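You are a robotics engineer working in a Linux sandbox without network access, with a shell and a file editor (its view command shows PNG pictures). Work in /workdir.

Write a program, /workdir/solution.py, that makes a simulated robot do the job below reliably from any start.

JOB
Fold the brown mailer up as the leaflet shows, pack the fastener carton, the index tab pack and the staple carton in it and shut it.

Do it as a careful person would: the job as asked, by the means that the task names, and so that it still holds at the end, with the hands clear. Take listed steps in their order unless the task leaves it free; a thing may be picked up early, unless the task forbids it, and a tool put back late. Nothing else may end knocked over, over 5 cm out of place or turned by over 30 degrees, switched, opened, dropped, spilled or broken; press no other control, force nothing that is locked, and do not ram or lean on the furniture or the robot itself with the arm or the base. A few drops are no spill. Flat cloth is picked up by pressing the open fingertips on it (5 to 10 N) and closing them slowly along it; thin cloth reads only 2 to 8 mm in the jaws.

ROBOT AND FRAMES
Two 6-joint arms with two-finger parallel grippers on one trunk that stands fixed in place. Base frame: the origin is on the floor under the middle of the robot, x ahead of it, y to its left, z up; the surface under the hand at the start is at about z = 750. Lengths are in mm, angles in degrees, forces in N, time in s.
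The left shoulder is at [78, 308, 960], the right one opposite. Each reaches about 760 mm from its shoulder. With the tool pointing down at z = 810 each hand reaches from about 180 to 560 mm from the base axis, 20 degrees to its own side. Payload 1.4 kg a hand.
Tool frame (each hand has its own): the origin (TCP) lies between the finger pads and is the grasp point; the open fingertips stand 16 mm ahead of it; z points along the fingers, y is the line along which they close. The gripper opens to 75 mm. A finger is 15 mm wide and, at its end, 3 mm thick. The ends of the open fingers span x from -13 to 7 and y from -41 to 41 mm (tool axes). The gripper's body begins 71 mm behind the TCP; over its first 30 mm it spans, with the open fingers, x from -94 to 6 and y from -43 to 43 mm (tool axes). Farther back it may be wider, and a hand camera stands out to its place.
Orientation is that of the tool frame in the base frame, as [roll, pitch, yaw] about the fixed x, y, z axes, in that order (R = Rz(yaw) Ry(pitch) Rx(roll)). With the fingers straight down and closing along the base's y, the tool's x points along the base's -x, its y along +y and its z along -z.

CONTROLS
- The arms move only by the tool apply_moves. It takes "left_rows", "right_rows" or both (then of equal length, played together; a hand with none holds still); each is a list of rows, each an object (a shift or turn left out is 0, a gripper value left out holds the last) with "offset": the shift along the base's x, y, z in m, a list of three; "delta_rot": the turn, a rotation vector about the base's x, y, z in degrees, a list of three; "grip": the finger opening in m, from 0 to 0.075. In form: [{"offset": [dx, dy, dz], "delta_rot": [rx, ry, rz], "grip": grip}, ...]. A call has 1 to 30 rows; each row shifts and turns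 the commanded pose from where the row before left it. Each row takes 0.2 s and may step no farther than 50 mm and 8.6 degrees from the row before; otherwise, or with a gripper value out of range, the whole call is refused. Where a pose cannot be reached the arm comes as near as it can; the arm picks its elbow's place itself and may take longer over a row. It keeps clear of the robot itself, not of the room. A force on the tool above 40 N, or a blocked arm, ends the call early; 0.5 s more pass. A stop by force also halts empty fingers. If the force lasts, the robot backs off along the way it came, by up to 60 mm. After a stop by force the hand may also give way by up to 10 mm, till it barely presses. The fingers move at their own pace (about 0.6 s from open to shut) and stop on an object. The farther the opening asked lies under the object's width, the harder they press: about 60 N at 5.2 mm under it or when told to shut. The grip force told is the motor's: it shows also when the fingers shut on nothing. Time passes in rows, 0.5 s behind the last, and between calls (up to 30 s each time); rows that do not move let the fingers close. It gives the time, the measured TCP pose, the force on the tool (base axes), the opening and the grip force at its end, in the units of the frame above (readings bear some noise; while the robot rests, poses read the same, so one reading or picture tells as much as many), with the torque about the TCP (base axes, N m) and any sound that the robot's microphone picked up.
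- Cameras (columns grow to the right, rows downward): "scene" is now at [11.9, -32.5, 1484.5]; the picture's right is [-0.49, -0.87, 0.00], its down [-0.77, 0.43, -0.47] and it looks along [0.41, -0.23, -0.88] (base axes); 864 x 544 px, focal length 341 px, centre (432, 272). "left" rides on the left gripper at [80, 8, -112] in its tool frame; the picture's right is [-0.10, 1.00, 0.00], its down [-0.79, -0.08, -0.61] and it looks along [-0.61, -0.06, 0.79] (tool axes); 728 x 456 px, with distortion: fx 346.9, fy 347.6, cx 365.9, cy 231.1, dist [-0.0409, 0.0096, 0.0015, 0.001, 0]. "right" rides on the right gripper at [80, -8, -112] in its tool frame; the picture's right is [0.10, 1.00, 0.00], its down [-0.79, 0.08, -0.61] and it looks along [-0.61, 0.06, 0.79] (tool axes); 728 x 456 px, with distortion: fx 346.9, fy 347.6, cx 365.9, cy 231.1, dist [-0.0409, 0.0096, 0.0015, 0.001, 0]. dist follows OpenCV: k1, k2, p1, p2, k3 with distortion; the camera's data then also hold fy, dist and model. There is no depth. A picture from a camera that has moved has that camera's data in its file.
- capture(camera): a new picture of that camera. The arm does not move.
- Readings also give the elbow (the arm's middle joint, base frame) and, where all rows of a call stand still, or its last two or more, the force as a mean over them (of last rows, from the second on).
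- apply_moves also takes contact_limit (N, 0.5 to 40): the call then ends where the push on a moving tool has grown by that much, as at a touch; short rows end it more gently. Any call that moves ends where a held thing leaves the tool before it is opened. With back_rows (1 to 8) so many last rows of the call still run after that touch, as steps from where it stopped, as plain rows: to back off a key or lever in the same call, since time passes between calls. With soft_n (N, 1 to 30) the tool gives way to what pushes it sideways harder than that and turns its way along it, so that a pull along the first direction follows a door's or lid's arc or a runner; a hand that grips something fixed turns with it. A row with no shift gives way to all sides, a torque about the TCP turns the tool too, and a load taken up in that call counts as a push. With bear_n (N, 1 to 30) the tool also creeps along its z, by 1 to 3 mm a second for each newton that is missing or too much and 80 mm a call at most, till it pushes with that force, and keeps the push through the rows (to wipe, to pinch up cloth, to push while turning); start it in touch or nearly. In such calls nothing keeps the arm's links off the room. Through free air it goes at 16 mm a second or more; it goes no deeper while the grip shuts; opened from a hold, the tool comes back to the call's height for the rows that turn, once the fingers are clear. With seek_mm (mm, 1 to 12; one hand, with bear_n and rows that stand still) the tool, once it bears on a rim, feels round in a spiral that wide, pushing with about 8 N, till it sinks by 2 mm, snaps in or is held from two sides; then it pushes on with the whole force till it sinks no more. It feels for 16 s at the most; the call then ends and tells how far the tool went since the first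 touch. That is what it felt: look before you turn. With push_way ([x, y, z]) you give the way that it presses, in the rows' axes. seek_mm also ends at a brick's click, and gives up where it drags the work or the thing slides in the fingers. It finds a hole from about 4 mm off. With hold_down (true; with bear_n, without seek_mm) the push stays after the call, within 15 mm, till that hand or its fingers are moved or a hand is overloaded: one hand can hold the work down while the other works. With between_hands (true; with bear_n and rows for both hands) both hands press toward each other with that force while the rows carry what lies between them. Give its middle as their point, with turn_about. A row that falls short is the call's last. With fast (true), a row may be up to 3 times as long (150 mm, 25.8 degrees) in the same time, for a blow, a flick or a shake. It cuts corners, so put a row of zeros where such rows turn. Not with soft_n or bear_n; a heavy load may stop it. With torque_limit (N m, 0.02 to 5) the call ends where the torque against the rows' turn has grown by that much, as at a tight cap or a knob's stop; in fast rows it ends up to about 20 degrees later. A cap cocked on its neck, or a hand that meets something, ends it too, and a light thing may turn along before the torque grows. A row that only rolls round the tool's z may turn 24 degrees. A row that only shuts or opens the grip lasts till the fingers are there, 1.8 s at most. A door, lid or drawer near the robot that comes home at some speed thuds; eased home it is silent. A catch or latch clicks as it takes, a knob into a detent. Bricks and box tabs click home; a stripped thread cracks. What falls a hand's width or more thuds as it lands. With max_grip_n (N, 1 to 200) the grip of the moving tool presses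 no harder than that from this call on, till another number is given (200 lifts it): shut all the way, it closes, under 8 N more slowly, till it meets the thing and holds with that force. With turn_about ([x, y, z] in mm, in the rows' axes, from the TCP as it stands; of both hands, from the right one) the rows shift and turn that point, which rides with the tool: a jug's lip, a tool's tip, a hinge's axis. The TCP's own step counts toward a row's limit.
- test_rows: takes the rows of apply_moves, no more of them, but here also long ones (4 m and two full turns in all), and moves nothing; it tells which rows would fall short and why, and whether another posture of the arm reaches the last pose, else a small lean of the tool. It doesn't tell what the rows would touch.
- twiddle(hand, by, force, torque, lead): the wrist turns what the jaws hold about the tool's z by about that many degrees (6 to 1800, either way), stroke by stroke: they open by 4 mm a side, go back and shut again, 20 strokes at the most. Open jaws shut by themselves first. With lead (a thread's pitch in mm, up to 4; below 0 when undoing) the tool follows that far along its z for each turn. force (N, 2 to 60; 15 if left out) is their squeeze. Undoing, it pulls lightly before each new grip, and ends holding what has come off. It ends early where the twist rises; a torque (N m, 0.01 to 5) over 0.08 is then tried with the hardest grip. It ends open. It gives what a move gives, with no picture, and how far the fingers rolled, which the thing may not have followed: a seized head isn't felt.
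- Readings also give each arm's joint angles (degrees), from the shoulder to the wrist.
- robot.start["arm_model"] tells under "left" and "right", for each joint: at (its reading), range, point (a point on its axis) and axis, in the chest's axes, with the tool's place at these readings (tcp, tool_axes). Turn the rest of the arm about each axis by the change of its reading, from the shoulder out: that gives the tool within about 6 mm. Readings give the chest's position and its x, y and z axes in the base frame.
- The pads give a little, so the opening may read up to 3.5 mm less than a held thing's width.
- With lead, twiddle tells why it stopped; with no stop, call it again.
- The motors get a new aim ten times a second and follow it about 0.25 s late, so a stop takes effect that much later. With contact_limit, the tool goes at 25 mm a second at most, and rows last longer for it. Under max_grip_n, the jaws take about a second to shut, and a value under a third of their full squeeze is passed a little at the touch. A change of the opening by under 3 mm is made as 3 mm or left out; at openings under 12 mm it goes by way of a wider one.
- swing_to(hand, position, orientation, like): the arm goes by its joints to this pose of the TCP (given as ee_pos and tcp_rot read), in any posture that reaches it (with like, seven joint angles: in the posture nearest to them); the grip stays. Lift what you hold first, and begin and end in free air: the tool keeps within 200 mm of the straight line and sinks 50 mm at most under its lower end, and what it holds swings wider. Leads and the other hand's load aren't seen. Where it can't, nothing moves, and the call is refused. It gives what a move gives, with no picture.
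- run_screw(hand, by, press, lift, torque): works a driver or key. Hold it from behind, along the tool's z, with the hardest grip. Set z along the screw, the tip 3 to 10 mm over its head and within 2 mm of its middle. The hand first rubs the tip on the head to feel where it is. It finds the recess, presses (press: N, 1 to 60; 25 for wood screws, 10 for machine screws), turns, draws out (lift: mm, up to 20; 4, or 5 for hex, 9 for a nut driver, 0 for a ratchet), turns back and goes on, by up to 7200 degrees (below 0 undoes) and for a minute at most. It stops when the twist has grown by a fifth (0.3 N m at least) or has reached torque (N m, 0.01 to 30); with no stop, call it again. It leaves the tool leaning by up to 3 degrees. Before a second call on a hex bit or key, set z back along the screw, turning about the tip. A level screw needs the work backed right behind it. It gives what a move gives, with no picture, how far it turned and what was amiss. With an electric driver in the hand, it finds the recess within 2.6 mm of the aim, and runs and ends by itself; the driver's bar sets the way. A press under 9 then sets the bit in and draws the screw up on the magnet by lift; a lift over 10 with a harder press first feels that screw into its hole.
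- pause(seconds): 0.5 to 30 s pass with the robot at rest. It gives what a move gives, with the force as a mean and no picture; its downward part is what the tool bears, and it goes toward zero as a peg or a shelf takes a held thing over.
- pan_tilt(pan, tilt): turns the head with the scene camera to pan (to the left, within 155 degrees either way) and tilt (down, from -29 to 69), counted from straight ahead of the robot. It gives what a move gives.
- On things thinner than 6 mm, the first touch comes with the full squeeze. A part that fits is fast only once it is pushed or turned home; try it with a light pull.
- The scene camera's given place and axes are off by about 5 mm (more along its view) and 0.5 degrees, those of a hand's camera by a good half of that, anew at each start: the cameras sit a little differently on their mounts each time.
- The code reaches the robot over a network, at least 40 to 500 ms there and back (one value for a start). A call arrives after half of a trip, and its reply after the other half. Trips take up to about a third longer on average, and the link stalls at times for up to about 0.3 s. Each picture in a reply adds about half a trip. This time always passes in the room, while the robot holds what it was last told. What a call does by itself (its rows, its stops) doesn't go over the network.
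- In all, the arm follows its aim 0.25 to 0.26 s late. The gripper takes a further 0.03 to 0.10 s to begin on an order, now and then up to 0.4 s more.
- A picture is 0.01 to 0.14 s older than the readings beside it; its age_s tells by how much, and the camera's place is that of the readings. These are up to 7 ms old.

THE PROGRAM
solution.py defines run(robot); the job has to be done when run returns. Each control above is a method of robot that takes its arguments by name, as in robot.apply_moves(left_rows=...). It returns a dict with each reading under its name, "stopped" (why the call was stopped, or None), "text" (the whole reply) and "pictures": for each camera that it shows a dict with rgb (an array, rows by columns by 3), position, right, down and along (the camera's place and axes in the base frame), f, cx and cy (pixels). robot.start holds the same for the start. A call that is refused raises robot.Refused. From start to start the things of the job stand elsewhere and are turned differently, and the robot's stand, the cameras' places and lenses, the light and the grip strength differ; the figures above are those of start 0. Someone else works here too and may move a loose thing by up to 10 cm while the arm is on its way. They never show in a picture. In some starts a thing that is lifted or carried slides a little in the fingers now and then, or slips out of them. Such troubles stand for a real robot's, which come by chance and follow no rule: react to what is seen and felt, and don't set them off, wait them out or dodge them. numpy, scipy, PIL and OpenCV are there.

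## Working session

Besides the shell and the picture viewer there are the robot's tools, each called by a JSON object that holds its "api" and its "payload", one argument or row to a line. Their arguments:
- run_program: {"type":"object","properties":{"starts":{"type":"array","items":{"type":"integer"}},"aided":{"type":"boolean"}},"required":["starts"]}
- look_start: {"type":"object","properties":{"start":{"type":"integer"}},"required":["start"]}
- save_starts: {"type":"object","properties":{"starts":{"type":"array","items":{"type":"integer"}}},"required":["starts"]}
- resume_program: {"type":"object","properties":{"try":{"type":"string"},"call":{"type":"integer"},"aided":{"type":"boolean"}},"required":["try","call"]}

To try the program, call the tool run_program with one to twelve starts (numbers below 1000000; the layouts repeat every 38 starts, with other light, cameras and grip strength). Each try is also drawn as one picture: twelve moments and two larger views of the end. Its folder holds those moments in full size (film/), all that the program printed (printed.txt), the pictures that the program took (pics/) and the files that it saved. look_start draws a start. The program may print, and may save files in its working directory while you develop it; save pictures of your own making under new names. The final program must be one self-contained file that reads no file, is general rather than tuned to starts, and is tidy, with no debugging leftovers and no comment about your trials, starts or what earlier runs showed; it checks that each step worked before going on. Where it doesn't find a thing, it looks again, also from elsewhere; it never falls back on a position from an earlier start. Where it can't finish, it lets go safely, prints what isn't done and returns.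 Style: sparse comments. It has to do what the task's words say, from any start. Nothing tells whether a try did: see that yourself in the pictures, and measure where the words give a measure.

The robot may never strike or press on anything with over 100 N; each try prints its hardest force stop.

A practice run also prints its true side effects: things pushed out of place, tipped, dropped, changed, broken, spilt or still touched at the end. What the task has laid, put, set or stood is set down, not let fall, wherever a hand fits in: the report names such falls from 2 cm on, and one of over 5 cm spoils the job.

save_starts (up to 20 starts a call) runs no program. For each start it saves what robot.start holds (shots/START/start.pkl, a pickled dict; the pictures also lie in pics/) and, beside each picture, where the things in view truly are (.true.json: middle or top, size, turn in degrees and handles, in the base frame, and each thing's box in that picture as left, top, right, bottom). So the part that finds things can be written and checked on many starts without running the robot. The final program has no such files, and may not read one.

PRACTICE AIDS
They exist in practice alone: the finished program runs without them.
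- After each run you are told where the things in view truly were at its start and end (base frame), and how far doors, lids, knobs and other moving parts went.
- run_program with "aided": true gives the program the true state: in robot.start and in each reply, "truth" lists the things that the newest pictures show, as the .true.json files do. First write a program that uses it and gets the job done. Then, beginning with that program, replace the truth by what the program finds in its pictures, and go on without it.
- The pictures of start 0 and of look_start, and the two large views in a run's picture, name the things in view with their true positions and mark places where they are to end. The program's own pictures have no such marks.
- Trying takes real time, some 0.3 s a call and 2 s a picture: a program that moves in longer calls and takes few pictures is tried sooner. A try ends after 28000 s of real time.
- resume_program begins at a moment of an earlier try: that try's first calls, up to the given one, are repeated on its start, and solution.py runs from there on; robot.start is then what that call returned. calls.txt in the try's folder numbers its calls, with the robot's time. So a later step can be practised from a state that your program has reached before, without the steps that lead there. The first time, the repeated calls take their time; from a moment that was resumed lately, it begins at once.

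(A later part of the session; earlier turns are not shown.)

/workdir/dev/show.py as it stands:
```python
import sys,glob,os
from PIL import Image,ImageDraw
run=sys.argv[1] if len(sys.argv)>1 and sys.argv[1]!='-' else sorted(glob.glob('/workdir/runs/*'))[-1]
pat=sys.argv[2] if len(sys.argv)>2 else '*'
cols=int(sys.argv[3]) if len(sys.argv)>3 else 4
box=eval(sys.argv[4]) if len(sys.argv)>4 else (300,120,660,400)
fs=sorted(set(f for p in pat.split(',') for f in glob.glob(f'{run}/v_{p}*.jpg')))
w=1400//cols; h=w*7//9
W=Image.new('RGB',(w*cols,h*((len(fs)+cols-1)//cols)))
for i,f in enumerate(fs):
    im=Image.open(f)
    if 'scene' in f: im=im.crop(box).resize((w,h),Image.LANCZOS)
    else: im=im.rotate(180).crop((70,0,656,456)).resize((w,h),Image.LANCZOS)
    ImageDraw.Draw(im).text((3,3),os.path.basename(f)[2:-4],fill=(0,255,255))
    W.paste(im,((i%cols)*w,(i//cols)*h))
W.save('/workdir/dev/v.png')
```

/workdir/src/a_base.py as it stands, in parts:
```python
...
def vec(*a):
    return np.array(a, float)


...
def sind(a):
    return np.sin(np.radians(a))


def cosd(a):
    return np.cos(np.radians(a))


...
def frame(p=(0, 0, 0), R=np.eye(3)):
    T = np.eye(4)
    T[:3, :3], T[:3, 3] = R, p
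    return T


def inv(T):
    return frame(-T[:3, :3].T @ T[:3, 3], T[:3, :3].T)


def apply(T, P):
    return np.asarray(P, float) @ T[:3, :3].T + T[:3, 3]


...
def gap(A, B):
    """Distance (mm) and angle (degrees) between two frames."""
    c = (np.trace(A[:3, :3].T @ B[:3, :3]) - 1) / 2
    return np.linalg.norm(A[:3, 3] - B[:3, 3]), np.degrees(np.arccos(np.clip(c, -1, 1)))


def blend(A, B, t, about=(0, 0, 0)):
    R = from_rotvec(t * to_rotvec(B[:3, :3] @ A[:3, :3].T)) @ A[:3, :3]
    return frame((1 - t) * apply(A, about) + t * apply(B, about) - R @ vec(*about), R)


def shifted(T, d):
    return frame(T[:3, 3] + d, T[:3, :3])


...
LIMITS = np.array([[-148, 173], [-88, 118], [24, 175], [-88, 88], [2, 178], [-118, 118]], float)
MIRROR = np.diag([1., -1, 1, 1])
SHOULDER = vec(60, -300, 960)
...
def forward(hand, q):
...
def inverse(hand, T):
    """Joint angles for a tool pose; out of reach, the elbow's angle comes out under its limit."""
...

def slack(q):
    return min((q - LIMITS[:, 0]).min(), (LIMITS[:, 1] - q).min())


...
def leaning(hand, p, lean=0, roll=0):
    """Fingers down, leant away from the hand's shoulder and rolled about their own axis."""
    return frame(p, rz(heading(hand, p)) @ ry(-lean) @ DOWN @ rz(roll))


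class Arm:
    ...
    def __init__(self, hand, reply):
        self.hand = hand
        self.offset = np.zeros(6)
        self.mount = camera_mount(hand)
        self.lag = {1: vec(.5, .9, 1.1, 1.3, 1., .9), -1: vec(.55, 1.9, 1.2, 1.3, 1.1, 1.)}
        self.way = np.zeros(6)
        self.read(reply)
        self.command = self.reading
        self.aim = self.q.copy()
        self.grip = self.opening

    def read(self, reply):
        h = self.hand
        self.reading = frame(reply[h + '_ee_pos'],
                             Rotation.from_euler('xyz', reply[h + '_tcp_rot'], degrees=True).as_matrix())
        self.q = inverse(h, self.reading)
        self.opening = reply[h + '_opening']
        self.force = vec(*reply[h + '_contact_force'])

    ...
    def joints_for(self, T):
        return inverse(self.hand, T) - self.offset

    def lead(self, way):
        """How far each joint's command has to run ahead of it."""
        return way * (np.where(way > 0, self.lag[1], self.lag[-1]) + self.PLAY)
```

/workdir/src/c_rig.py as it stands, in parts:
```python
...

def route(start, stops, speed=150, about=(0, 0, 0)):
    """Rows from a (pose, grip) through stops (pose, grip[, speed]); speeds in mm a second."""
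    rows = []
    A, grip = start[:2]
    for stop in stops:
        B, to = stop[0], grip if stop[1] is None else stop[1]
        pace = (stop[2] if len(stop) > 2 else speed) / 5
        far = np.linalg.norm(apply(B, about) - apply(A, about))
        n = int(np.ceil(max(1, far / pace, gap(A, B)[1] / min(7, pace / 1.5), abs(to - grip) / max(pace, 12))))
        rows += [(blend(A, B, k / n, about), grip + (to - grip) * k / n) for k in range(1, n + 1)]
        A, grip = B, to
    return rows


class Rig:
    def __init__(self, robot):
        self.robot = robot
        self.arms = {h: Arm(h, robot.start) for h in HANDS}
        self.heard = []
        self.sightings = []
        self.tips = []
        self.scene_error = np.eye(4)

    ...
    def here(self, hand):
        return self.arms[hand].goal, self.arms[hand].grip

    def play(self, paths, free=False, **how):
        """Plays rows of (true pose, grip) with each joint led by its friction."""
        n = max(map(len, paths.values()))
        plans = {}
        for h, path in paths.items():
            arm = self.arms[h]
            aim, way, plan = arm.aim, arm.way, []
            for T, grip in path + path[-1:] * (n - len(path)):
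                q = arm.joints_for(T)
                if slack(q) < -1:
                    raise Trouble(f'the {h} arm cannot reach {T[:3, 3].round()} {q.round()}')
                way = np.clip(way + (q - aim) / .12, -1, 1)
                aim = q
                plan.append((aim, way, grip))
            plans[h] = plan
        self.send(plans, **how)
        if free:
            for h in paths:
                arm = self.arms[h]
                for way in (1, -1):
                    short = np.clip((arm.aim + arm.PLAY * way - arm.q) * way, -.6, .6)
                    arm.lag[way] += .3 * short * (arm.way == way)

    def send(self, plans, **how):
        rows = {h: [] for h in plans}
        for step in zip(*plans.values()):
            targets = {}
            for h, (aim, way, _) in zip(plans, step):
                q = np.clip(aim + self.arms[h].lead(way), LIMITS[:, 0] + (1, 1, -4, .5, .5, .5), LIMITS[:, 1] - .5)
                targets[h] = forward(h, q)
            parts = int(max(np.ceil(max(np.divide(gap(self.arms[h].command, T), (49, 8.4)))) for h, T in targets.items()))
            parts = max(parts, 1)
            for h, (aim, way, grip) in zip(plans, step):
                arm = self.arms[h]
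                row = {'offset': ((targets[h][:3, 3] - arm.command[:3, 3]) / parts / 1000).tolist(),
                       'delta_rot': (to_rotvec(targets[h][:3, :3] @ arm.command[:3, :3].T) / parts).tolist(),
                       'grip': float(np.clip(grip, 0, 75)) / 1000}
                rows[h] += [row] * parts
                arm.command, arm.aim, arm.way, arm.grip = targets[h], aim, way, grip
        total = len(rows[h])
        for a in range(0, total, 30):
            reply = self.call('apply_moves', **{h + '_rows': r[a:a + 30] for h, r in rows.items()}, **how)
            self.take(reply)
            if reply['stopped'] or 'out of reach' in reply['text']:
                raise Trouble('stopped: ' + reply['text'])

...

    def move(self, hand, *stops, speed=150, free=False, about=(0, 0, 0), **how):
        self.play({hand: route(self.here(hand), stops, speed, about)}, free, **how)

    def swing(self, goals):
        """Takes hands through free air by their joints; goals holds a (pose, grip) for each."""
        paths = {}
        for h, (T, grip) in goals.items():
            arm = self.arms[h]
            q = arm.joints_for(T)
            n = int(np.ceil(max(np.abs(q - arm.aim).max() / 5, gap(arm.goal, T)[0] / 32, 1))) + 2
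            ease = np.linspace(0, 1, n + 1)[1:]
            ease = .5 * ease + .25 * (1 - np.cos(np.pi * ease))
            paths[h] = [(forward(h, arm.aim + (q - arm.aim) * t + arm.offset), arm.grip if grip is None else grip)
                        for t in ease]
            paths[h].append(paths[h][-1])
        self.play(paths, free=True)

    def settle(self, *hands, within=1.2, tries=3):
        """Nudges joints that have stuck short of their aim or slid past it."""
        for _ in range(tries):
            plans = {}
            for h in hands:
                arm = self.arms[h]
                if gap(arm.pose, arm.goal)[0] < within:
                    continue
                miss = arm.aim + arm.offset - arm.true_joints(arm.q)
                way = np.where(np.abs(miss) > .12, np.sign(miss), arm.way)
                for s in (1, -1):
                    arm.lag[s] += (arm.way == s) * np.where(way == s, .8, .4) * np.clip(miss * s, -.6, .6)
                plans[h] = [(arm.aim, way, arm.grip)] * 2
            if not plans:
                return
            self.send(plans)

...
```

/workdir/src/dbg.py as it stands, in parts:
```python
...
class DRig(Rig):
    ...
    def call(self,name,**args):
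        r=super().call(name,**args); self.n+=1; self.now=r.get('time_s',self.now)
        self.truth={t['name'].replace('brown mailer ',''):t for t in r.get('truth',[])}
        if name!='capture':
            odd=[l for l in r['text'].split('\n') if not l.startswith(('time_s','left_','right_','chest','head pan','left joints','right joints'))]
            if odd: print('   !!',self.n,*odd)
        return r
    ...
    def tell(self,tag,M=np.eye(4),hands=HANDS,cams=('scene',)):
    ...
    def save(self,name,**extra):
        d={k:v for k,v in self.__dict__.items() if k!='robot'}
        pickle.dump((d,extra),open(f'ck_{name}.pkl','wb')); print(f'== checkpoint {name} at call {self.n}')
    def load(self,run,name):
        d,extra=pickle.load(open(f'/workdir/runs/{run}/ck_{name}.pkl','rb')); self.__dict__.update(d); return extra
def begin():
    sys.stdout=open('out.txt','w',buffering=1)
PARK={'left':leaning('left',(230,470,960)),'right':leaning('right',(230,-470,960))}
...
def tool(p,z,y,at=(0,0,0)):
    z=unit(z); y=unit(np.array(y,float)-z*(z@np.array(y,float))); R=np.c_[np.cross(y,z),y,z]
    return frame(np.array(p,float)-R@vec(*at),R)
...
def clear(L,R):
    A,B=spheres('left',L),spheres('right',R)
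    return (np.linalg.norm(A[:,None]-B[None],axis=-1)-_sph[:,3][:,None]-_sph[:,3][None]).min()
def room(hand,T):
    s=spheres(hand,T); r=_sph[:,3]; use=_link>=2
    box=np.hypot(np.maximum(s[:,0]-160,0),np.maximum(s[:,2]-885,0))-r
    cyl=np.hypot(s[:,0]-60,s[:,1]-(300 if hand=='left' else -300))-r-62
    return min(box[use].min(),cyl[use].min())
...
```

```bash
cd /workdir; python3 - <<'EOF'
s=open('src/a_base.py').read()
s=s.replace('''def slack(q):''','''def give(hand, q, force, point):
    """How far the soft joints' commands must lie off for a point of the tool to push with a force."""
    if not np.any(force):
        return np.zeros(6)
    p = apply(forward(hand, q), point)
    lever = np.array([apply(forward(hand, q + e), point) - p for e in .01 * np.eye(6)]) / np.radians(.01)
    return np.degrees(lever @ force / 1000 / STIFFNESS)


def slack(q):''')
s=s.replace('''MIRROR = np''','''STIFFNESS = vec(80, 80, 80, 10, 10, 10)
MIRROR = np''')
s=s.replace('''        self.grip = self.opening

''','''        self.grip = self.opening
        self.push = np.zeros(3)
        self.point = vec(2, 0, 16)

''')
open('src/a_base.py','w').write(s)
s=open('src/c_rig.py').read()
a=s.index('def route'); b=s.index('class Rig')
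s=s[:a]+'''class To:
    """A place on a hand's way: the tool's pose, the opening, the push (N) and the speed (mm a second)."""

    def __init__(self, T, grip=None, push=(0, 0, 0), speed=120):
        self.T, self.grip, self.push, self.speed = T, grip, vec(*push), speed


def route(A, stops, about):
    rows = []
    for B in stops:
        grip = A.grip if B.grip is None else B.grip
        pace = B.speed / 5
        far = np.linalg.norm(apply(B.T, about) - apply(A.T, about))
        n = int(np.ceil(max(1, far / pace, gap(A.T, B.T)[1] / min(7, pace / 1.5), abs(grip - A.grip) / max(pace, 12),
                            np.linalg.norm(B.push - A.push) / max(pace / 2, 2.5))))
        rows += [To(blend(A.T, B.T, t, about), A.grip + (grip - A.grip) * t, A.push + (B.push - A.push) * t)
                 for t in np.arange(1, n + 1) / n]
        A = rows[-1]
    return rows


'''+s[b:]
s=s.replace("return self.arms[hand].goal, self.arms[hand].grip","arm = self.arms[hand]\n        return To(arm.goal, arm.grip, arm.push)")
s=s.replace("""            for T, grip in path + path[-1:] * (n - len(path)):
                q = arm.joints_for(T)""","""            for row in path + path[-1:] * (n - len(path)):
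                q = arm.joints_for(row.T)""").replace("{T[:3, 3].round()} {q.round()}","{row.T[:3, 3].round()} {q.round()}")
s=s.replace("plan.append((aim, way, grip))","plan.append((aim, way, row.grip, row.push))")
s=s.replace("""            for h, (aim, way, _) in zip(plans, step):
                q = np.clip(aim + self.arms[h].lead(way), LIMITS""","""            for h, (aim, way, _, push) in zip(plans, step):
                arm = self.arms[h]
                q = aim + arm.lead(way) + give(h, aim + arm.offset, push, arm.point)
                q = np.clip(q, LIMITS""")
s=s.replace("for h, (aim, way, grip) in zip(plans, step):","for h, (aim, way, grip, push) in zip(plans, step):")
s=s.replace("arm.command, arm.aim, arm.way, arm.grip = targets[h], aim, way, grip","arm.command, arm.aim, arm.way, arm.grip, arm.push = targets[h], aim, way, grip, push")
s=s.replace("""    def move(self, hand, *stops, speed=150, free=False, about=(0, 0, 0), **how):
        self.play({hand: route(self.here(hand), stops, speed, about)}, free, **how)""","""    def move(self, hand, *stops, free=False, **how):
        self.play({hand: route(self.here(hand), stops, self.arms[hand].point)}, free, **how)

    def both(self, stops, **how):
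        self.play({h: route(self.here(h), s, self.arms[h].point) for h, s in stops.items()}, **how)""")
s=s.replace("paths[h] = [(forward(h, arm.aim","paths[h] = [To(forward(h, arm.aim")
s=s.replace("plans[h] = [(arm.aim, way, arm.grip)] * 2","plans[h] = [(arm.aim, way, arm.grip, arm.push)] * 2")
open('src/c_rig.py','w').write(s)
s=open('src/dbg.py').read()
s=s.replace("self.__dict__.update(d); return extra","""self.__dict__.update(d)
        for a in self.arms.values(): a.__dict__.setdefault('push',np.zeros(3)); a.__dict__.setdefault('point',vec(2,0,16))
        return extra""")
open('src/dbg.py','w').write(s)
EOF
cat > solution.py <<'EOF'
import sys; sys.path.insert(0,'/workdir/src')
from dbg import *
def run(robot):
    begin(); rig=DRig(robot); M=rig.load('017_start13','placed')['M']; W=lambda *f: M[:3,:3]@vec(*f)
    o=75; U=60; L,R=rig.arms['left'],rig.arms['right']; R.point=vec(2,o/2,16)
    def P(v,z,tilt,pitch=12): return M@tool((U,v,z),(-sind(pitch),sind(tilt),-cosd(tilt)),(0,-cosd(tilt),-sind(tilt)),R.point)
    T=leaning('left',(0,0,0),30,-30); T=frame(apply(M,(-50,0,3))-T[:3,:3]@L.point,leaning('left',apply(M,(-50,0,3)),30,-30)[:3,:3]); T[:3,3]=apply(M,(-50,0,3))-T[:3,:3]@L.point
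    print(clear(T,P(-120,0,6)),clear(T,P(-90,50,30)),room('right',P(-130,0,6)))
    rig.swing({'left':(shifted(T,(0,0,40)),0),'right':(leaning('right',(280,-250,880)),o)}); rig.move('left',To(shifted(T,(0,0,6)),speed=60),To(T,speed=20),To(T,push=(0,0,-15),speed=20))
    print(L.force,apply(inv(M)@L.pose,L.point))
    tip=lambda: apply(inv(M)@R.pose,R.point)
    def say(t,cams=()): rig.tell(t,M,[],cams=cams); print('      ',tip(),M[:3,:3].T@R.force,apply(inv(M)@L.pose,L.point))
    rig.swing({'right':(P(-135,40,6),o)}); say('look',('right',))
    rig.save('held',M=M)
    for tilt,F in ((6,2),(6,4),(15,4),(6,6)):
        print('----',tilt,F)
        rig.move('right',To(P(-132,10,tilt),speed=60)); rig.settle('right')
        rig.move('right',To(P(-131,-1,tilt),speed=15)); say('down')
        rig.both({'right':[To(P(-126,-1,tilt),speed=15),To(P(-126,-1,tilt),push=W(0,F,0),speed=15)],'left':[To(T,push=(0,0,-15))]*2+[To(T,push=W(0,-F/2,-15))]}); say('edge')
        for a in (2,4,7,10,15,20):
            rig.move('right',To(P(-57.5-68.7*cosd(a),68.7*sind(a),tilt),push=W(0,F,a/20),speed=15)); say(f'a{a}')
        say('end',('right',))
        rig.both({'right':[To(P(-125,25,tilt),speed=15),To(P(-135,30,tilt),speed=40)],'left':[To(T,push=(0,0,-15))]}); say('free')
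EOF
```

```text
(no output)
```

{"api": "resume_program", "payload": {
  "try": "017_start13",
  "call": 28,
  "aided": true
}}

```text
start 13: the program ran to its end; ended at 131 s after 58 calls; force stops 0; side effects: mailer is still touched; picture: runs/021_start13/film.png
truly, at the start (base frame, mm): brown mailer middle [356.0, -57.0, 751.0], turned -102.0 degrees; fastener carton middle [348.0, 295.0, 766.0], turned -94.0 degrees; brown mailer inside top [360.0, -58.0, 753.0], turned -102.0 degrees; index tab pack middle [433.0, 294.0, 766.0], turned -90.0 degrees; staple carton middle [518.0, 294.0, 766.0], turned -87.0 degrees; brown mailer front wall middle [266.0, -38.0, 751.0], turned to 0.0 degrees (shut 90.0, open 0.0); goods board middle [433.0, 294.0, 754.0], turned -90.0 degrees; brown mailer right front ear middle [244.0, -152.0, 751.0], turned to -0.0 degrees (shut 90.0, open 0.0); brown mailer left front ear middle [291.0, 75.0, 751.0], turned to -0.0 degrees (shut 90.0, open 0.0); brown mailer right outer wall middle [330.0, -182.0, 751.0], turned to -0.0 degrees (shut 90.0, open 0.0); brown mailer left outer wall middle [382.0, 68.0, 751.0], turned to -0.0 degrees (shut 90.0, open 0.0); brown mailer back wall middle [446.0, -76.0, 751.0], turned to -0.0 degrees (shut 90.0, open 0.0); brown mailer right wall top middle [323.0, -219.0, 751.0], turned to 0.0 degrees (shut 90.0, open 0.0); brown mailer left wall top middle [389.0, 106.0, 751.0], turned to 0.0 degrees (shut 90.0, open 0.0); brown mailer left inner wall middle [397.0, 142.0, 751.0], turned to 0.0 degrees (shut 90.0, open 0.0); brown mailer right back ear middle [421.0, -188.0, 751.0], turned to 0.0 degrees (shut 90.0, open 0.0)
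truly, at the end (base frame, mm): brown mailer middle [400.0, -60.0, 751.0], turned -99.0 degrees; fastener carton middle [348.0, 295.0, 766.0], turned -94.0 degrees; brown mailer inside top [404.0, -60.0, 753.0], turned -99.0 degrees; index tab pack middle [433.0, 294.0, 766.0], turned -90.0 degrees; staple carton middle [518.0, 294.0, 766.0], turned -87.0 degrees; brown mailer right front ear middle [293.0, -160.0, 752.0], turned to 0.0 degrees (shut 90.0, open 0.0); brown mailer left outer wall middle [420.0, 67.0, 752.0], turned to 0.0 degrees (shut 90.0, open 0.0); brown mailer front wall middle [310.0, -46.0, 751.0], turned to 0.0 degrees (shut 90.0, open 0.0); brown mailer left front ear middle [328.0, 68.0, 752.0], turned to 0.0 degrees (shut 90.0, open 0.0); brown mailer left wall top middle [425.0, 104.0, 752.0], turned to -0.0 degrees (shut 90.0, open 0.0); brown mailer back wall middle [491.0, -74.0, 751.0], turned to -0.0 degrees (shut 90.0, open 0.0); brown mailer left back ear middle [507.0, 41.0, 752.0], turned to 0.0 degrees (shut 90.0, open 0.0); brown mailer right outer wall middle [381.0, -186.0, 752.0], turned to 0.0 degrees (shut 90.0, open 0.0); brown mailer left inner wall middle [431.0, 141.0, 752.0], turned to -0.0 degrees (shut 90.0, open 0.0); brown mailer right wall top middle [375.0, -224.0, 752.0], turned to 0.0 degrees (shut 90.0, open 0.0); brown mailer right inner wall middle [370.0, -260.0, 752.0], turned to 0.0 degrees (shut 90.0, open 0.0)
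truly, parts that move: brown mailer front wall turns from 90 (shut) to 0 (open) degrees: 0 at the start, 0 to 9.7 on the way, 0 at the end; brown mailer right front ear turns from 90 (shut) to 0 (open) degrees: -0 at the start, -0 to -0 on the way, 0 at the end; brown mailer left front ear turns from 90 (shut) to 0 (open) degrees: -0 at the start, -0 to -0 on the way, 0 at the end; brown mailer right outer wall turns from 90 (shut) to 0 (open) degrees: -0 at the start, -0 to -0 on the way, 0 at the end; brown mailer left outer wall turns from 90 (shut) to 0 (open) degrees: -0 at the start, -0 to -0 on the way, 0 at the end; brown mailer back wall turns from 90 (shut) to 0 (open) degrees: -0 at the start, -0 to -0 on the way, -0 at the end; brown mailer right wall top turns from 90 (shut) to 0 (open) degrees: 0 at the start, 0 to 0 on the way, 0 at the end; brown mailer left wall top turns from 90 (shut) to 0 (open) degrees: 0 at the start, 0 to 0 on the way, -0 at the end
```

```bash
cd /workdir; cat $(ls -d runs/* | tail -1)/out.txt | cut -c1-260 | sed -z 's/\n      / /g'; python3 dev/show.py
```

```text
6.459368023326431 42.742984295977706 47.94860368026511
[-1.1  2.3 19.9] [-51.8  -5.9   0. ]
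#32 77s look: M=399,-59,751 -99 t0    [  61.3 -135.9   37.9] [0.7 0.  1.5] [-51.8  -6.2  -0.2]
== checkpoint held at call 32
---- 6 2
#37 83s down: M=399,-59,751 -99 t0    [  61.1 -131.7    1.4] [ 0.8 -0.8  7. ] [-51.6  -6.2  -0.2]
#38 84s edge: M=399,-59,751 -99 t0    [  61.7 -129.2    1.5] [ 2.9 -4.6  4. ] [-51.8  -7.8  -0.6]
#39 85s a2: M=399,-59,751 -99 t0    [  61.7 -126.2    3.1] [-0.3 -0.7 -1.6] [-51.8  -7.8  -0.6]
#40 86s a4: M=399,-59,751 -99 t0    [  60.9 -124.6    4.5] [-0.  -1.7 -2.4] [-51.8  -7.8  -0.6]
#41 87s a7: M=399,-59,751 -99 t0    [  57.1 -120.3   10.2] [-1.4 -0.3 -2.7] [-51.8  -7.8  -0.6]
#42 88s a10: M=399,-59,751 -99 t0    [  54.6 -117.6   13.2] [ 0.1 -0.4 -3.4] [-51.8  -7.8  -0.6]
#43 89s a15: M=399,-59,751 -99 t0    [  51.5 -114.    20.1] [-0.2 -1.1 -2.6] [-51.8  -7.8  -0.6]
#44 90s a20: M=399,-59,751 -99 t0    [  51.3 -111.9   25.7] [ 0.5 -0.6 -2.9] [-51.8  -7.8  -0.6]
#45 90s end: M=399,-59,751 -99 t0    [  51.3 -111.9   25.7] [ 0.5 -0.6 -2.9] [-51.8  -7.8  -0.6]
#46 91s free: M=399,-59,751 -99 t0    [  58.3 -134.3   29.6] [-2.7  2.9 -1.1] [-51.3  -6.4  -0.1]
---- 6 4
#49 94s down: M=399,-59,751 -99 t0    [  58.7 -129.9    1.6] [0.  0.  6.2] [-51.3  -6.4  -0.1]
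#50 96s edge: M=399,-59,751 -99 t0    [  60.1 -124.6    1.9] [ 2.8 -5.5  3.9] [-52.2  -9.1  -1.6]
#51 97s a2: M=399,-59,751 -99 t0    [  60.1 -123.4    2.9] [ 0.7 -3.1 -3. ] [-52.3  -9.   -1.5]
#52 98s a4: M=399,-59,751 -99 t0 F=0.4   [  60.  -123.4    3.5] [-0.  -2.8 -3.8] [-52.2  -9.   -1.5]
#53 98s a7: M=399,-59,751 -99 t0 F=2.6   [  60.3 -123.4    6.3] [-0.3 -3.9 -4.3] [-52.2  -8.9  -1.5]
#54 100s a10: M=399,-59,751 -99 t0 F=5.4   [  60.2 -123.1    9.7] [-0.2 -4.  -4.7] [-52.2  -8.9  -1.5]
#55 100s a15: M=400,-59,751 -99 t0    [  54.1 -107.8   22.7] [-0.4 -0.2 -2.4] [-52.1  -8.9  -1.5]
#56 101s a20: M=400,-59,751 -99 t0    [  51.9 -102.8   27.3] [ 0.5 -1.1 -2.6] [-52.1  -8.9  -1.5]
#57 101s end: M=400,-59,751 -99 t0    [  51.9 -102.8   27.3] [ 0.5 -1.1 -2.6] [-52.1  -8.9  -1.5]
#58 103s free: M=400,-59,751 -99 t0    [  59.6 -131.4   30.5] [-2.6  1.4 -0.6] [-51.2  -6.5  -0.3]
---- 15 4
#63 108s down: M=400,-60,751 -99 t0    [  58.4 -130.5    2.5] [ 1.2 -1.3  8.9] [-51.2  -6.5  -0.3]
#64 110s edge: M=400,-60,751 -99 t0    [  59.9 -127.2    2.8] [ 5.4 -7.5  7.9] [-51.8  -9.   -1.5]
#65 111s a2: M=400,-60,751 -99 t0    [  59.5 -122.9    4.9] [ 0.7 -2.7 -1.9] [-51.8  -9.   -1.5]
#66 112s a4: M=400,-60,751 -99 t0    [  59.4 -122.9    5.1] [-0.2 -3.3 -2.4] [-51.8  -9.   -1.5]
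#67 113s a7: M=400,-60,751 -99 t0 F=3.2   [  59.3 -122.5    8.8] [-0.1 -4.1 -3.4] [-51.8  -9.   -1.5]
#68 114s a10: M=400,-60,751 -99 t0 F=5.0   [  59.5 -122.2   11. ] [-0.6 -4.  -4.1] [-52.2  -9.6  -1.9]
#69 115s a15: M=400,-60,751 -99 t0 F=0.6   [  52.2 -106.3   24.2] [ 0.3 -0.3 -2.8] [-52.2  -9.6  -1.9]
#70 116s a20: M=400,-60,751 -99 t0 F=0.6   [  46.6 -101.4   31.4] [-0.6 -0.7 -3.1] [-52.2  -9.6  -1.9]
#71 116s end: M=400,-60,751 -99 t0 F=0.6   [  46.6 -101.4   31.4] [-0.6 -0.7 -3.1] [-52.2  -9.6  -1.9]
#72 117s free: M=400,-60,751 -99 t0 F=0.6   [  59.4 -131.9   31.1] [-2.1  2.1 -2.3] [-51.4  -6.3  -0.4]
---- 6 6
#77 122s down: M=400,-60,751 -99 t0 F=0.6   [  59.4 -132.7    1.4] [1.1 0.2 8.8] [-51.3  -6.4  -0.4]
#78 124s edge: M=400,-60,751 -99 t0 F=0.6   [  61.1 -122.2    2. ] [ 3.1 -6.5  1. ] [-51.8  -9.6  -1.9]
#79 125s a2: M=400,-60,751 -99 t0 F=0.6   [  60.9 -121.4    3.1] [ 0.6 -4.  -2.7] [-51.8  -9.6  -1.9]
#80 126s a4: M=400,-60,751 -99 t0 F=1.6   [  60.8 -121.4    4.3] [ 0.9 -4.5 -4.1] [-51.8  -9.6  -1.9]
#81 127s a7: M=400,-60,751 -99 t0 F=4.3   [  60.7 -121.     8. ] [ 0.7 -4.2 -3.8] [-51.8  -9.6  -1.9]
#82 128s a10: M=400,-60,751 -99 t0 F=6.6   [  60.9 -120.9   10.7] [ 1.4 -5.  -4.7] [-51.8  -9.6  -1.9]
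#83 129s a15: M=400,-60,751 -99 t0 F=9.7   [  60.5 -119.9   16.3] [ 0.4 -5.3 -4.4] [-51.8  -9.6  -1.9]
#84 130s a20: M=400,-60,751 -99 t0    [ 45.  -91.1  31.8] [ 0.  0. -3.] [-51.8  -9.6  -1.9]
#85 130s end: M=400,-60,751 -99 t0    [ 45.  -91.1  31.8] [ 0.  0. -3.] [-51.8  -9.6  -1.9]
#86 131s free: M=400,-60,751 -99 t0    [  62.6 -132.4   30.3] [-2.5  2.6 -1.2] [-50.8  -6.   -0.2]
```

```bash
cd /workdir; cat > solution.py <<'EOF'
import sys; sys.path.insert(0,'/workdir/src')
from dbg import *
def run(robot):
    begin(); rig=DRig(robot); M=rig.load('021_start13','held')['M']; W=lambda *f: M[:3,:3]@vec(*f)
    o=60; L,R=rig.arms['left'],rig.arms['right']; R.point=vec(2,o/2,16)
    def P(u,z,tilt): return M@tool((u,0,z),(-sind(tilt),0,-cosd(tilt)),(cosd(tilt),0,-sind(tilt)),R.point)
    print(inverse('right',P(237,0,6)),inverse('right',P(150,120,70)))
    tip=lambda: apply(inv(M)@R.pose,R.point)
    def say(t,cams=()): rig.tell(t,M,[],cams=cams); print('      ',tip(),M[:3,:3].T@R.force,apply(inv(M)@L.pose,L.point))
    rig.swing({'right':(P(200,70,6),o)}); rig.move('right',To(P(245,40,6))); say('look',('right',))
    T=L.goal
    def chain(a):
        b=a*.8; p=vec(93.2,0)+69.1*vec(cosd(a),sind(a))+6.8*vec(cosd(a+b),sind(a+b))+65.4*vec(cosd(a+2*b),sind(a+2*b)); return p,a+2*b
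    rig.move('right',To(P(242,10,6),speed=60)); rig.settle('right')
    rig.move('right',To(P(241,-1,6),speed=15)); say('down')
    F=4
    rig.move('right',To(P(235,-1,6),speed=15),To(P(235,-1,6),push=W(-F,0,0),speed=15)); say('edge')
    def go(a):
        p,t=chain(a); return To(P(p[0],p[1],6+t*.8),push=W(-F*cosd(t)-a/20*sind(t),0,-F*sind(t)+a/20*cosd(t)),speed=25)
    for a in (2,5,10,15,20,25,30,35):
        rig.move('right',go(a)); say(f'a{a}')
    rig.save('up',M=M)
    for a in (30,25,20,15,10,5):
        rig.move('right',go(a)); say(f'a{a}')
    p,t=chain(5)
    rig.move('right',To(P(*p,15),speed=15),To(P(255,p[1],15),speed=40)); say('free',('right',))
    rig.call('pause',seconds=20); say('later')
EOF
```

```text
(no output)
```

{"api": "resume_program", "payload": {
  "try": "021_start13",
  "call": 32,
  "aided": true
}}

```text
start 13: the program crashed; ended at 77 s after 0 calls; force stops 0; side effects: mailer is still touched; picture: runs/022_start13/film.png
truly, at the start (base frame, mm): brown mailer middle [356.0, -57.0, 751.0], turned -102.0 degrees; fastener carton middle [348.0, 295.0, 766.0], turned -94.0 degrees; brown mailer inside top [360.0, -58.0, 753.0], turned -102.0 degrees; index tab pack middle [433.0, 294.0, 766.0], turned -90.0 degrees; staple carton middle [518.0, 294.0, 766.0], turned -87.0 degrees; brown mailer front wall middle [266.0, -38.0, 751.0], turned to 0.0 degrees (shut 90.0, open 0.0); goods board middle [433.0, 294.0, 754.0], turned -90.0 degrees; brown mailer right front ear middle [244.0, -152.0, 751.0], turned to -0.0 degrees (shut 90.0, open 0.0); brown mailer left front ear middle [291.0, 75.0, 751.0], turned to -0.0 degrees (shut 90.0, open 0.0); brown mailer right outer wall middle [330.0, -182.0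, 751.0], turned to -0.0 degrees (shut 90.0, open 0.0); brown mailer left outer wall middle [382.0, 68.0, 751.0], turned to -0.0 degrees (shut 90.0, open 0.0); brown mailer back wall middle [446.0, -76.0, 751.0], turned to -0.0 degrees (shut 90.0, open 0.0); brown mailer right wall top middle [323.0, -219.0, 751.0], turned to 0.0 degrees (shut 90.0, open 0.0); brown mailer left wall top middle [389.0, 106.0, 751.0], turned to 0.0 degrees (shut 90.0, open 0.0); brown mailer left inner wall middle [397.0, 142.0, 751.0], turned to 0.0 degrees (shut 90.0, open 0.0); brown mailer right back ear middle [421.0, -188.0, 751.0], turned to 0.0 degrees (shut 90.0, open 0.0)
truly, at the end (base frame, mm): brown mailer middle [399.0, -59.0, 751.0], turned -99.0 degrees; fastener carton middle [348.0, 295.0, 766.0], turned -94.0 degrees; brown mailer inside top [403.0, -60.0, 753.0], turned -99.0 degrees; index tab pack middle [433.0, 294.0, 766.0], turned -90.0 degrees; staple carton middle [518.0, 294.0, 766.0], turned -87.0 degrees; brown mailer left outer wall middle [420.0, 67.0, 751.0], turned to 0.0 degrees (shut 90.0, open 0.0); brown mailer right front ear middle [291.0, -159.0, 752.0], turned to 0.0 degrees (shut 90.0, open 0.0); brown mailer front wall middle [309.0, -44.0, 752.0], turned to 0.0 degrees (shut 90.0, open 0.0); brown mailer left front ear middle [329.0, 69.0, 752.0], turned to 0.0 degrees (shut 90.0, open 0.0); brown mailer left wall top middle [426.0, 104.0, 751.0], turned to 0.0 degrees (shut 90.0, open 0.0); brown mailer back wall middle [490.0, -74.0, 751.0], turned to -0.0 degrees (shut 90.0, open 0.0); brown mailer left back ear middle [507.0, 40.0, 752.0], turned to 0.0 degrees (shut 90.0, open 0.0); brown mailer right outer wall middle [378.0, -186.0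, 751.0], turned to -0.0 degrees (shut 90.0, open 0.0); brown mailer left inner wall middle [432.0, 141.0, 752.0], turned to 0.0 degrees (shut 90.0, open 0.0); brown mailer right wall top middle [372.0, -223.0, 751.0], turned to 0.0 degrees (shut 90.0, open 0.0); brown mailer right inner wall middle [366.0, -260.0, 752.0], turned to 0.0 degrees (shut 90.0, open 0.0)
truly, parts that move: brown mailer front wall turns from 90 (shut) to 0 (open) degrees: 0 at the start, 0 to 0 on the way, 0 at the end; brown mailer right front ear turns from 90 (shut) to 0 (open) degrees: -0 at the start, -0 to -0 on the way, 0 at the end; brown mailer left front ear turns from 90 (shut) to 0 (open) degrees: -0 at the start, -0 to -0 on the way, 0 at the end; brown mailer right outer wall turns from 90 (shut) to 0 (open) degrees: -0 at the start, -0 to -0 on the way, -0 at the end; brown mailer left outer wall turns from 90 (shut) to 0 (open) degrees: -0 at the start, -0 to -0 on the way, 0 at the end; brown mailer back wall turns from 90 (shut) to 0 (open) degrees: -0 at the start, -0 to -0 on the way, -0 at the end; brown mailer right wall top turns from 90 (shut) to 0 (open) degrees: 0 at the start, 0 to 0 on the way, 0 at the end; brown mailer left wall top turns from 90 (shut) to 0 (open) degrees: 0 at the start, 0 to 0 on the way, 0 at the end
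Traceback (most recent call last):
  File "solution.py", line 10, in run
    rig.swing({'right':(P(200,70,6),o)}); rig.move('right',To(P(245,40,6))); say('look',('right',))
    ~~~~~~~~~^^^^^^^^^^^^^^^^^^^^^^^^^^^
  File "/workdir/src/c_rig.py", line 113, in swing
    self.play(paths, free=True)
    ~~~~~~~~~^^^^^^^^^^^^^^^^^^
  File "/workdir/src/c_rig.py", line 53, in play
    raise Trouble(f'the {h} arm cannot reach {row.T[:3, 3].round()} {q.round()}')
a_base.Trouble: the right arm cannot reach [ 347. -207.  832.] [  25.    6.  134.   29.   86. -120.]
```

```bash
cd /workdir; cat $(ls -d runs/* | tail -1)/out.txt | cut -c1-260 | sed -z 's/\n      / /g'
```

```text
[   5.3   15.3  143.3   19.6   84.3 -162.9] [-15.6  11.  140.2  39.2  20.4 168.9]
```

```bash
cd /workdir; sed -i 's/R.point=vec(2,o\/2,16)/R.point=vec(2,-o\/2,16)/; s/(cosd(tilt),0,-sind(tilt)),R.point/(-cosd(tilt),0,sind(tilt)),R.point/' solution.py; python3 - <<'EOF'
import sys; sys.path.insert(0,'/workdir/src')
from dbg import *
d,e=pickle.load(open('/workdir/runs/021_start13/ck_held.pkl','rb')); M=e['M']; o=60
def P(u,z,tilt): return M@tool((u,0,z),(-sind(tilt),0,-cosd(tilt)),(-cosd(tilt),0,sind(tilt)),(2,-o/2,16))
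for x in [(237,0,6),(200,80,45),(150,112,79)]: print(inverse('right',P(*x)),room('right',P(*x)))
EOF
```

```text
[  0.6  29.4 120.4  28.9  84.1  12.4] 79.76764256453441
[-13.9  22.1 118.3  41.7  45.   -3. ] 87.2741158756346
[-16.7  35.6 113.8  54.3  12.  -24.3] 73.75785657844908
```

{"api": "resume_program", "payload": {
  "try": "021_start13",
  "call": 32,
  "aided": true
}}

```text
start 13: the program ran to its end; ended at 133 s after 26 calls; force stops 0; side effects: mailer is still touched; picture: runs/023_start13/film.png
truly, at the start (base frame, mm): brown mailer middle [356.0, -57.0, 751.0], turned -102.0 degrees; fastener carton middle [348.0, 295.0, 766.0], turned -94.0 degrees; brown mailer inside top [360.0, -58.0, 753.0], turned -102.0 degrees; index tab pack middle [433.0, 294.0, 766.0], turned -90.0 degrees; staple carton middle [518.0, 294.0, 766.0], turned -87.0 degrees; brown mailer front wall middle [266.0, -38.0, 751.0], turned to 0.0 degrees (shut 90.0, open 0.0); goods board middle [433.0, 294.0, 754.0], turned -90.0 degrees; brown mailer right front ear middle [244.0, -152.0, 751.0], turned to -0.0 degrees (shut 90.0, open 0.0); brown mailer left front ear middle [291.0, 75.0, 751.0], turned to -0.0 degrees (shut 90.0, open 0.0); brown mailer right outer wall middle [330.0, -182.0, 751.0], turned to -0.0 degrees (shut 90.0, open 0.0); brown mailer left outer wall middle [382.0, 68.0, 751.0], turned to -0.0 degrees (shut 90.0, open 0.0); brown mailer back wall middle [446.0, -76.0, 751.0], turned to -0.0 degrees (shut 90.0, open 0.0); brown mailer right wall top middle [323.0, -219.0, 751.0], turned to 0.0 degrees (shut 90.0, open 0.0); brown mailer left wall top middle [389.0, 106.0, 751.0], turned to 0.0 degrees (shut 90.0,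 open 0.0); brown mailer left inner wall middle [397.0, 142.0, 751.0], turned to 0.0 degrees (shut 90.0, open 0.0); brown mailer right back ear middle [421.0, -188.0, 751.0], turned to 0.0 degrees (shut 90.0, open 0.0)
truly, at the end (base frame, mm): brown mailer middle [399.0, -59.0, 751.0], turned -99.0 degrees; fastener carton middle [348.0, 295.0, 766.0], turned -94.0 degrees; brown mailer inside top [403.0, -60.0, 753.0], turned -99.0 degrees; index tab pack middle [433.0, 294.0, 766.0], turned -90.0 degrees; staple carton middle [518.0, 294.0, 766.0], turned -87.0 degrees; brown mailer right inner wall middle [367.0, -257.0, 767.0], turned to -1.4 degrees (shut 90.0, open 0.0); brown mailer right wall top middle [372.0, -223.0, 753.0], turned to 24.0 degrees (shut 90.0, open 0.0); brown mailer left outer wall middle [420.0, 67.0, 751.0], turned to 0.0 degrees (shut 90.0, open 0.0); brown mailer front wall middle [309.0, -45.0, 752.0], turned to 0.0 degrees (shut 90.0, open 0.0); brown mailer left front ear middle [329.0, 69.0, 752.0], turned to 0.0 degrees (shut 90.0, open 0.0); brown mailer right outer wall middle [378.0, -186.0, 752.0], turned to 0.0 degrees (shut 90.0, open 0.0); brown mailer left wall top middle [426.0, 104.0, 751.0], turned to -0.0 degrees (shut 90.0, open 0.0); brown mailer back wall middle [490.0, -74.0, 751.0], turned to -0.0 degrees (shut 90.0, open 0.0); brown mailer left back ear middle [508.0, 40.0, 752.0], turned to 0.0 degrees (shut 90.0, open 0.0); brown mailer right front ear middle [291.0, -159.0, 752.0], turned to 0.0 degrees (shut 90.0, open 0.0); brown mailer left inner wall middle [432.0, 141.0, 751.0], turned to -0.0 degrees (shut 90.0, open 0.0)
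truly, parts that move: brown mailer front wall turns from 90 (shut) to 0 (open) degrees: 0 at the start, 0 to 0 on the way, 0 at the end; brown mailer right front ear turns from 90 (shut) to 0 (open) degrees: -0 at the start, -0 to -0 on the way, 0 at the end; brown mailer left front ear turns from 90 (shut) to 0 (open) degrees: -0 at the start, -0 to -0 on the way, 0 at the end; brown mailer right outer wall turns from 90 (shut) to 0 (open) degrees: -0 at the start, -0 to 15.6 on the way, 0 at the end; brown mailer left outer wall turns from 90 (shut) to 0 (open) degrees: -0 at the start, -0 to -0 on the way, 0 at the end; brown mailer back wall turns from 90 (shut) to 0 (open) degrees: -0 at the start, -0 to -0 on the way, -0 at the end; brown mailer right wall top turns from 90 (shut) to 0 (open) degrees: 0 at the start, 0 to 68.1 on the way, 24 at the end; brown mailer left wall top turns from 90 (shut) to 0 (open) degrees: 0 at the start, 0 to 0 on the way, -0 at the end
```

```bash
cd /workdir; cat $(ls -d runs/* | tail -1)/out.txt | cut -c1-260 | sed -z 's/\n      / /g'
```

```text
[  0.6  29.4 120.4  28.9  84.1  12.4] [-14.5  26.2 117.9  43.4  20.2  -8. ]
#35 82s look: M=399,-59,751 -99 t0    [245.7  -2.3  40.2] [-0.3  1.4  0.9] [-51.5  -6.5  -0.2]
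#40 88s down: M=399,-59,751 -99 t0    [242.2  -2.9  -0.9] [2.1 0.9 5.9] [-51.3  -6.5  -0.2]
#41 90s edge: M=399,-59,751 -99 t0    [237.6  -2.   -0.3] [ 6.8 -3.4  2.3] [-51.4  -6.5  -0.2]
#42 90s a2: M=399,-59,751 -99 t0 ro=2.1 rt=0.8 ri=0.6   [235.4  -1.8   7.9] [ 3.4  3.8 -0.7] [-51.3  -6.5  -0.2]
#43 92s a5: M=399,-59,751 -99 t0 ro=3.9 rt=3.6 ri=3.3   [234.3  -2.2  19.4] [ 3.4  2.2 -1. ] [-51.4  -6.5  -0.2]
#44 93s a10: M=399,-59,751 -99 t0 ro=7.6 rt=8.8 ri=8.4   [229.   -1.7  40.8] [ 3.1 -0.4 -1.6] [-51.4  -6.5  -0.2]
#45 95s a15: M=399,-59,751 -99 t0 ro=11.1 rt=13.5 ri=12.9   [221.3  -2.8  58.5] [ 3.6 -0.9 -0.4] [-51.4  -6.5  -0.2]
#46 96s a20: M=399,-59,751 -99 t0 ro=12.5 rt=27.6 ri=14.4   [206.4  -3.5  74.5] [-0.1 -3.9  0.8] [-51.4  -6.5  -0.2]
#47 98s a25: M=399,-59,751 -99 t0 ro=13.1 rt=41.2 ri=14.4   [192.   -3.5  84.6] [-0.7 -3.3  0.7] [-51.3  -6.5  -0.2]
#48 100s a30: M=399,-59,751 -99 t0 ro=14.1 rt=53.8 ri=14.2   [175.5  -3.8  90.9] [-0.7 -3.7  0.8] [-51.3  -6.5  -0.2]
#49 101s a35: M=399,-59,751 -99 t0 ro=15.6 rt=68.1 ri=12.9   [157.2  -1.1  94. ] [-1.1 -2.3  1.3] [-51.3  -6.5  -0.2]
== checkpoint up at call 49
#50 103s a30: M=399,-59,751 -99 t0 rt=31.8 ri=-0.6   [171.3  -1.5  94.3] [ 2.6  3.8 -1.6] [-51.3  -6.6  -0.2]
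#51 104s a25: M=399,-59,751 -99 t0 rt=31.8 ri=-0.6   [185.2  -0.9  88.7] [ 2.   3.9 -1. ] [-51.3  -6.6  -0.2]
#52 106s a20: M=399,-59,751 -99 t0 rt=31.7 ri=-0.6   [197.1  -2.1  78. ] [ 2.   3.3 -1.5] [-51.3  -6.6  -0.2]
#53 108s a15: M=399,-59,751 -99 t0 rt=31.7 ri=-0.6   [205.5  -3.   64.2] [ 1.1  3.6 -0.2] [-51.3  -6.6  -0.2]
#54 109s a10: M=399,-59,751 -99 t0 rt=31.7 ri=-0.6   [211.   -1.   45.7] [0.8 0.9 1.1] [-51.3  -6.6  -0.2]
#55 111s a5: M=399,-59,751 -99 t0 rt=22.8 ri=-1.1   [213.3  -1.2  23.8] [ 0.9 -0.2  1.6] [-51.3  -6.6  -0.2]
#57 112s free: M=399,-59,751 -99 t0 rt=24.0 ri=-1.4   [253.2  -1.   21.6] [ 0.   3.3 -0.8] [-51.3  -6.6  -0.2]
#58 133s later: M=399,-59,751 -99 t0 rt=24.0 ri=-1.4   [253.2  -1.   21.6] [ 0.   3.3 -0.8] [-51.3  -6.6  -0.2]
```

```bash
cd /workdir; cat > solution.py <<'EOF'
import sys; sys.path.insert(0,'/workdir/src')
from dbg import *
def run(robot):
    begin(); rig=DRig(robot); M=rig.load('021_start13','held')['M']; W=lambda *f: M[:3,:3]@vec(*f)
    o=75; U=60; L,R=rig.arms['left'],rig.arms['right']; T=L.goal
    def P(v,z,tilt,pitch=12): return M@tool((U,v,z),(-sind(pitch),sind(tilt),-cosd(tilt)),(0,-cosd(tilt),-sind(tilt)),R.point)
    def A(r,a,tilt): return P(-57.5-r*cosd(a),r*sind(a),tilt)
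    tip=lambda: apply(inv(M)@R.pose,R.point)
    def say(t,cams=()): rig.tell(t,M,[],cams=cams); print('      ',tip(),M[:3,:3].T@R.force,apply(inv(M)@L.pose,L.point))
    tilt,F=6,11
    rig.move('right',To(P(-132,10,tilt),speed=60)); rig.settle('right')
    rig.move('right',To(P(-131,-1,tilt),speed=15)); say('down',('right',))
    rig.both({'right':[To(P(-126,-1,tilt),speed=15),To(P(-126,-1,tilt),push=W(0,F,0),speed=15)],'left':[To(T,push=(0,0,-15))]*2+[To(T,push=W(0,-F*.6,-20))]}); say('edge')
    def go(a,F): m=min(a,14)/4; return To(A(68.7,a,tilt+a*.5),push=W(0,F*cosd(a)+m*sind(a),-F*sind(a)+m*cosd(a)),speed=15)
    for a in (4,8,12,16,20,25,30,36,44):
        rig.move('right',go(a,F)); say(f'a{a}')
    rig.save('up',M=M)
    rig.both({'right':[To(A(68.7,40,28),speed=15),To(A(80,40,28),speed=15)],'left':[To(T,push=(0,0,-15))]}); say('free',('right',))
    rig.call('pause',seconds=5); say('later')
    rig.save('free',M=M)
EOF
```

```text
(no output)
```

{"api": "resume_program", "payload": {
  "try": "021_start13",
  "call": 32,
  "aided": true
}}

```text
start 13: the program ran to its end; ended at 103 s after 19 calls; force stops 0; side effects: mailer is still touched; picture: runs/024_start13/film.png
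truly, at the start (base frame, mm): brown mailer middle [356.0, -57.0, 751.0], turned -102.0 degrees; fastener carton middle [348.0, 295.0, 766.0], turned -94.0 degrees; brown mailer inside top [360.0, -58.0, 753.0], turned -102.0 degrees; index tab pack middle [433.0, 294.0, 766.0], turned -90.0 degrees; staple carton middle [518.0, 294.0, 766.0], turned -87.0 degrees; brown mailer front wall middle [266.0, -38.0, 751.0], turned to 0.0 degrees (shut 90.0, open 0.0); goods board middle [433.0, 294.0, 754.0], turned -90.0 degrees; brown mailer right front ear middle [244.0, -152.0, 751.0], turned to -0.0 degrees (shut 90.0, open 0.0); brown mailer left front ear middle [291.0, 75.0, 751.0], turned to -0.0 degrees (shut 90.0, open 0.0); brown mailer right outer wall middle [330.0, -182.0, 751.0], turned to -0.0 degrees (shut 90.0, open 0.0); brown mailer left outer wall middle [382.0, 68.0, 751.0], turned to -0.0 degrees (shut 90.0, open 0.0); brown mailer back wall middle [446.0, -76.0, 751.0], turned to -0.0 degrees (shut 90.0, open 0.0); brown mailer right wall top middle [323.0, -219.0, 751.0], turned to 0.0 degrees (shut 90.0, open 0.0); brown mailer left wall top middle [389.0, 106.0, 751.0], turned to 0.0 degrees (shut 90.0, open 0.0); brown mailer left inner wall middle [397.0, 142.0, 751.0], turned to 0.0 degrees (shut 90.0, open 0.0); brown mailer right back ear middle [421.0, -188.0, 751.0], turned to 0.0 degrees (shut 90.0, open 0.0)
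truly, at the end (base frame, mm): brown mailer middle [406.0, -59.0, 751.0], turned -94.0 degrees; fastener carton middle [348.0, 295.0, 766.0], turned -94.0 degrees; brown mailer inside top [410.0, -60.0, 753.0], turned -94.0 degrees; index tab pack middle [433.0, 294.0, 766.0], turned -90.0 degrees; staple carton middle [518.0, 294.0, 766.0], turned -87.0 degrees; brown mailer left outer wall middle [416.0, 68.0, 752.0], turned to 0.0 degrees (shut 90.0, open 0.0); brown mailer front wall middle [314.0, -52.0, 752.0], turned to 0.1 degrees (shut 90.0, open 0.0); brown mailer left front ear middle [324.0, 63.0, 752.0], turned to 0.0 degrees (shut 90.0, open 0.0); brown mailer right front ear middle [307.0, -167.0, 752.0], turned to 0.0 degrees (shut 90.0, open 0.0); brown mailer left wall top middle [419.0, 106.0, 752.0], turned to -0.0 degrees (shut 90.0, open 0.0); brown mailer back wall middle [498.0, -66.0, 752.0], turned to 0.0 degrees (shut 90.0, open 0.0); brown mailer left back ear middle [505.0, 49.0, 752.0], turned to 0.0 degrees (shut 90.0, open 0.0); brown mailer right outer wall middle [396.0, -187.0, 752.0], turned to 0.0 degrees (shut 90.0, open 0.0); brown mailer left inner wall middle [422.0, 143.0, 752.0], turned to -0.0 degrees (shut 90.0, open 0.0); brown mailer right wall top middle [393.0, -225.0, 752.0], turned to 0.0 degrees (shut 90.0, open 0.0); brown mailer right back ear middle [487.0, -181.0, 752.0], turned to 0.0 degrees (shut 90.0, open 0.0)
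truly, parts that move: brown mailer front wall turns from 90 (shut) to 0 (open) degrees: 0 at the start, 0 to 0.1 on the way, 0.1 at the end; brown mailer right front ear turns from 90 (shut) to 0 (open) degrees: -0 at the start, -0 to -0 on the way, 0 at the end; brown mailer left front ear turns from 90 (shut) to 0 (open) degrees: -0 at the start, -0 to -0 on the way, 0 at the end; brown mailer right outer wall turns from 90 (shut) to 0 (open) degrees: -0 at the start, -0 to -0 on the way, 0 at the end; brown mailer left outer wall turns from 90 (shut) to 0 (open) degrees: -0 at the start, -0 to -0 on the way, 0 at the end; brown mailer back wall turns from 90 (shut) to 0 (open) degrees: -0 at the start, -0 to -0 on the way, 0 at the end; brown mailer right wall top turns from 90 (shut) to 0 (open) degrees: 0 at the start, 0 to 0 on the way, 0 at the end; brown mailer left wall top turns from 90 (shut) to 0 (open) degrees: 0 at the start, 0 to 0 on the way, -0 at the end
```

```bash
cd /workdir; cat $(ls -d runs/* | tail -1)/out.txt | cut -c1-260 | sed -z 's/\n      / /g'
```

```text
#38 83s down: M=399,-59,751 -99 t0    [  58.6 -130.6    1.7] [ 1.3 -1.   7.8] [-51.5  -6.5  -0.2]
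#39 85s edge: M=399,-59,751 -99 t0    [  62.5 -120.8    2.4] [  2.9 -10.    2.6] [-54.2 -14.3  -7.7]
#40 86s a4: M=406,-59,751 -94 t0    [ 52.8 -88.   12. ] [-1.2  1.2 -1.8] [-54.4 -14.1  -7.6]
#41 87s a8: M=406,-59,751 -94 t0    [ 34.8 -60.1  29.3] [-2.4  1.9 -0.8] [-54.4 -14.1  -7.6]
#42 88s a12: M=406,-59,751 -94 t0    [ 34.  -57.1  37.4] [-2.4  2.2 -1.5] [-54.4 -14.1  -7.6]
#43 89s a16: M=406,-59,751 -94 t0    [ 36.1 -57.9  42.5] [-1.8  1.7 -1.1] [-54.4 -14.1  -7.6]
#44 90s a20: M=406,-59,751 -94 t0    [ 38.5 -58.6  47.2] [-2.8  2.2 -2.2] [-54.4 -14.1  -7.6]
#45 91s a25: M=406,-59,751 -94 t0    [ 41.9 -60.8  51.3] [-2.8  1.9 -1.5] [-54.4 -14.1  -7.6]
#46 92s a30: M=406,-59,751 -94 t0    [ 45.2 -62.7  54.5] [-2.6  2.3 -1.2] [-54.4 -14.1  -7.6]
#47 93s a36: M=406,-59,751 -94 t0    [ 48.8 -65.3  59. ] [-3.4  2.2 -1. ] [-54.4 -14.1  -7.6]
#48 94s a44: M=406,-59,751 -94 t0    [ 54.6 -68.9  61.4] [-2.3  1.9 -0.7] [-54.4 -14.2  -7.6]
== checkpoint up at call 48
#50 97s free: M=406,-59,751 -94 t0    [  60.3 -114.9   53.4] [-2.4  2.1 -1.5] [-51.8  -6.3  -0.2]
#51 103s later: M=406,-59,751 -94 t0    [  60.3 -114.9   53.4] [-2.4  2.1 -1.5] [-51.8  -6.3  -0.2]
== checkpoint free at call 51
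```

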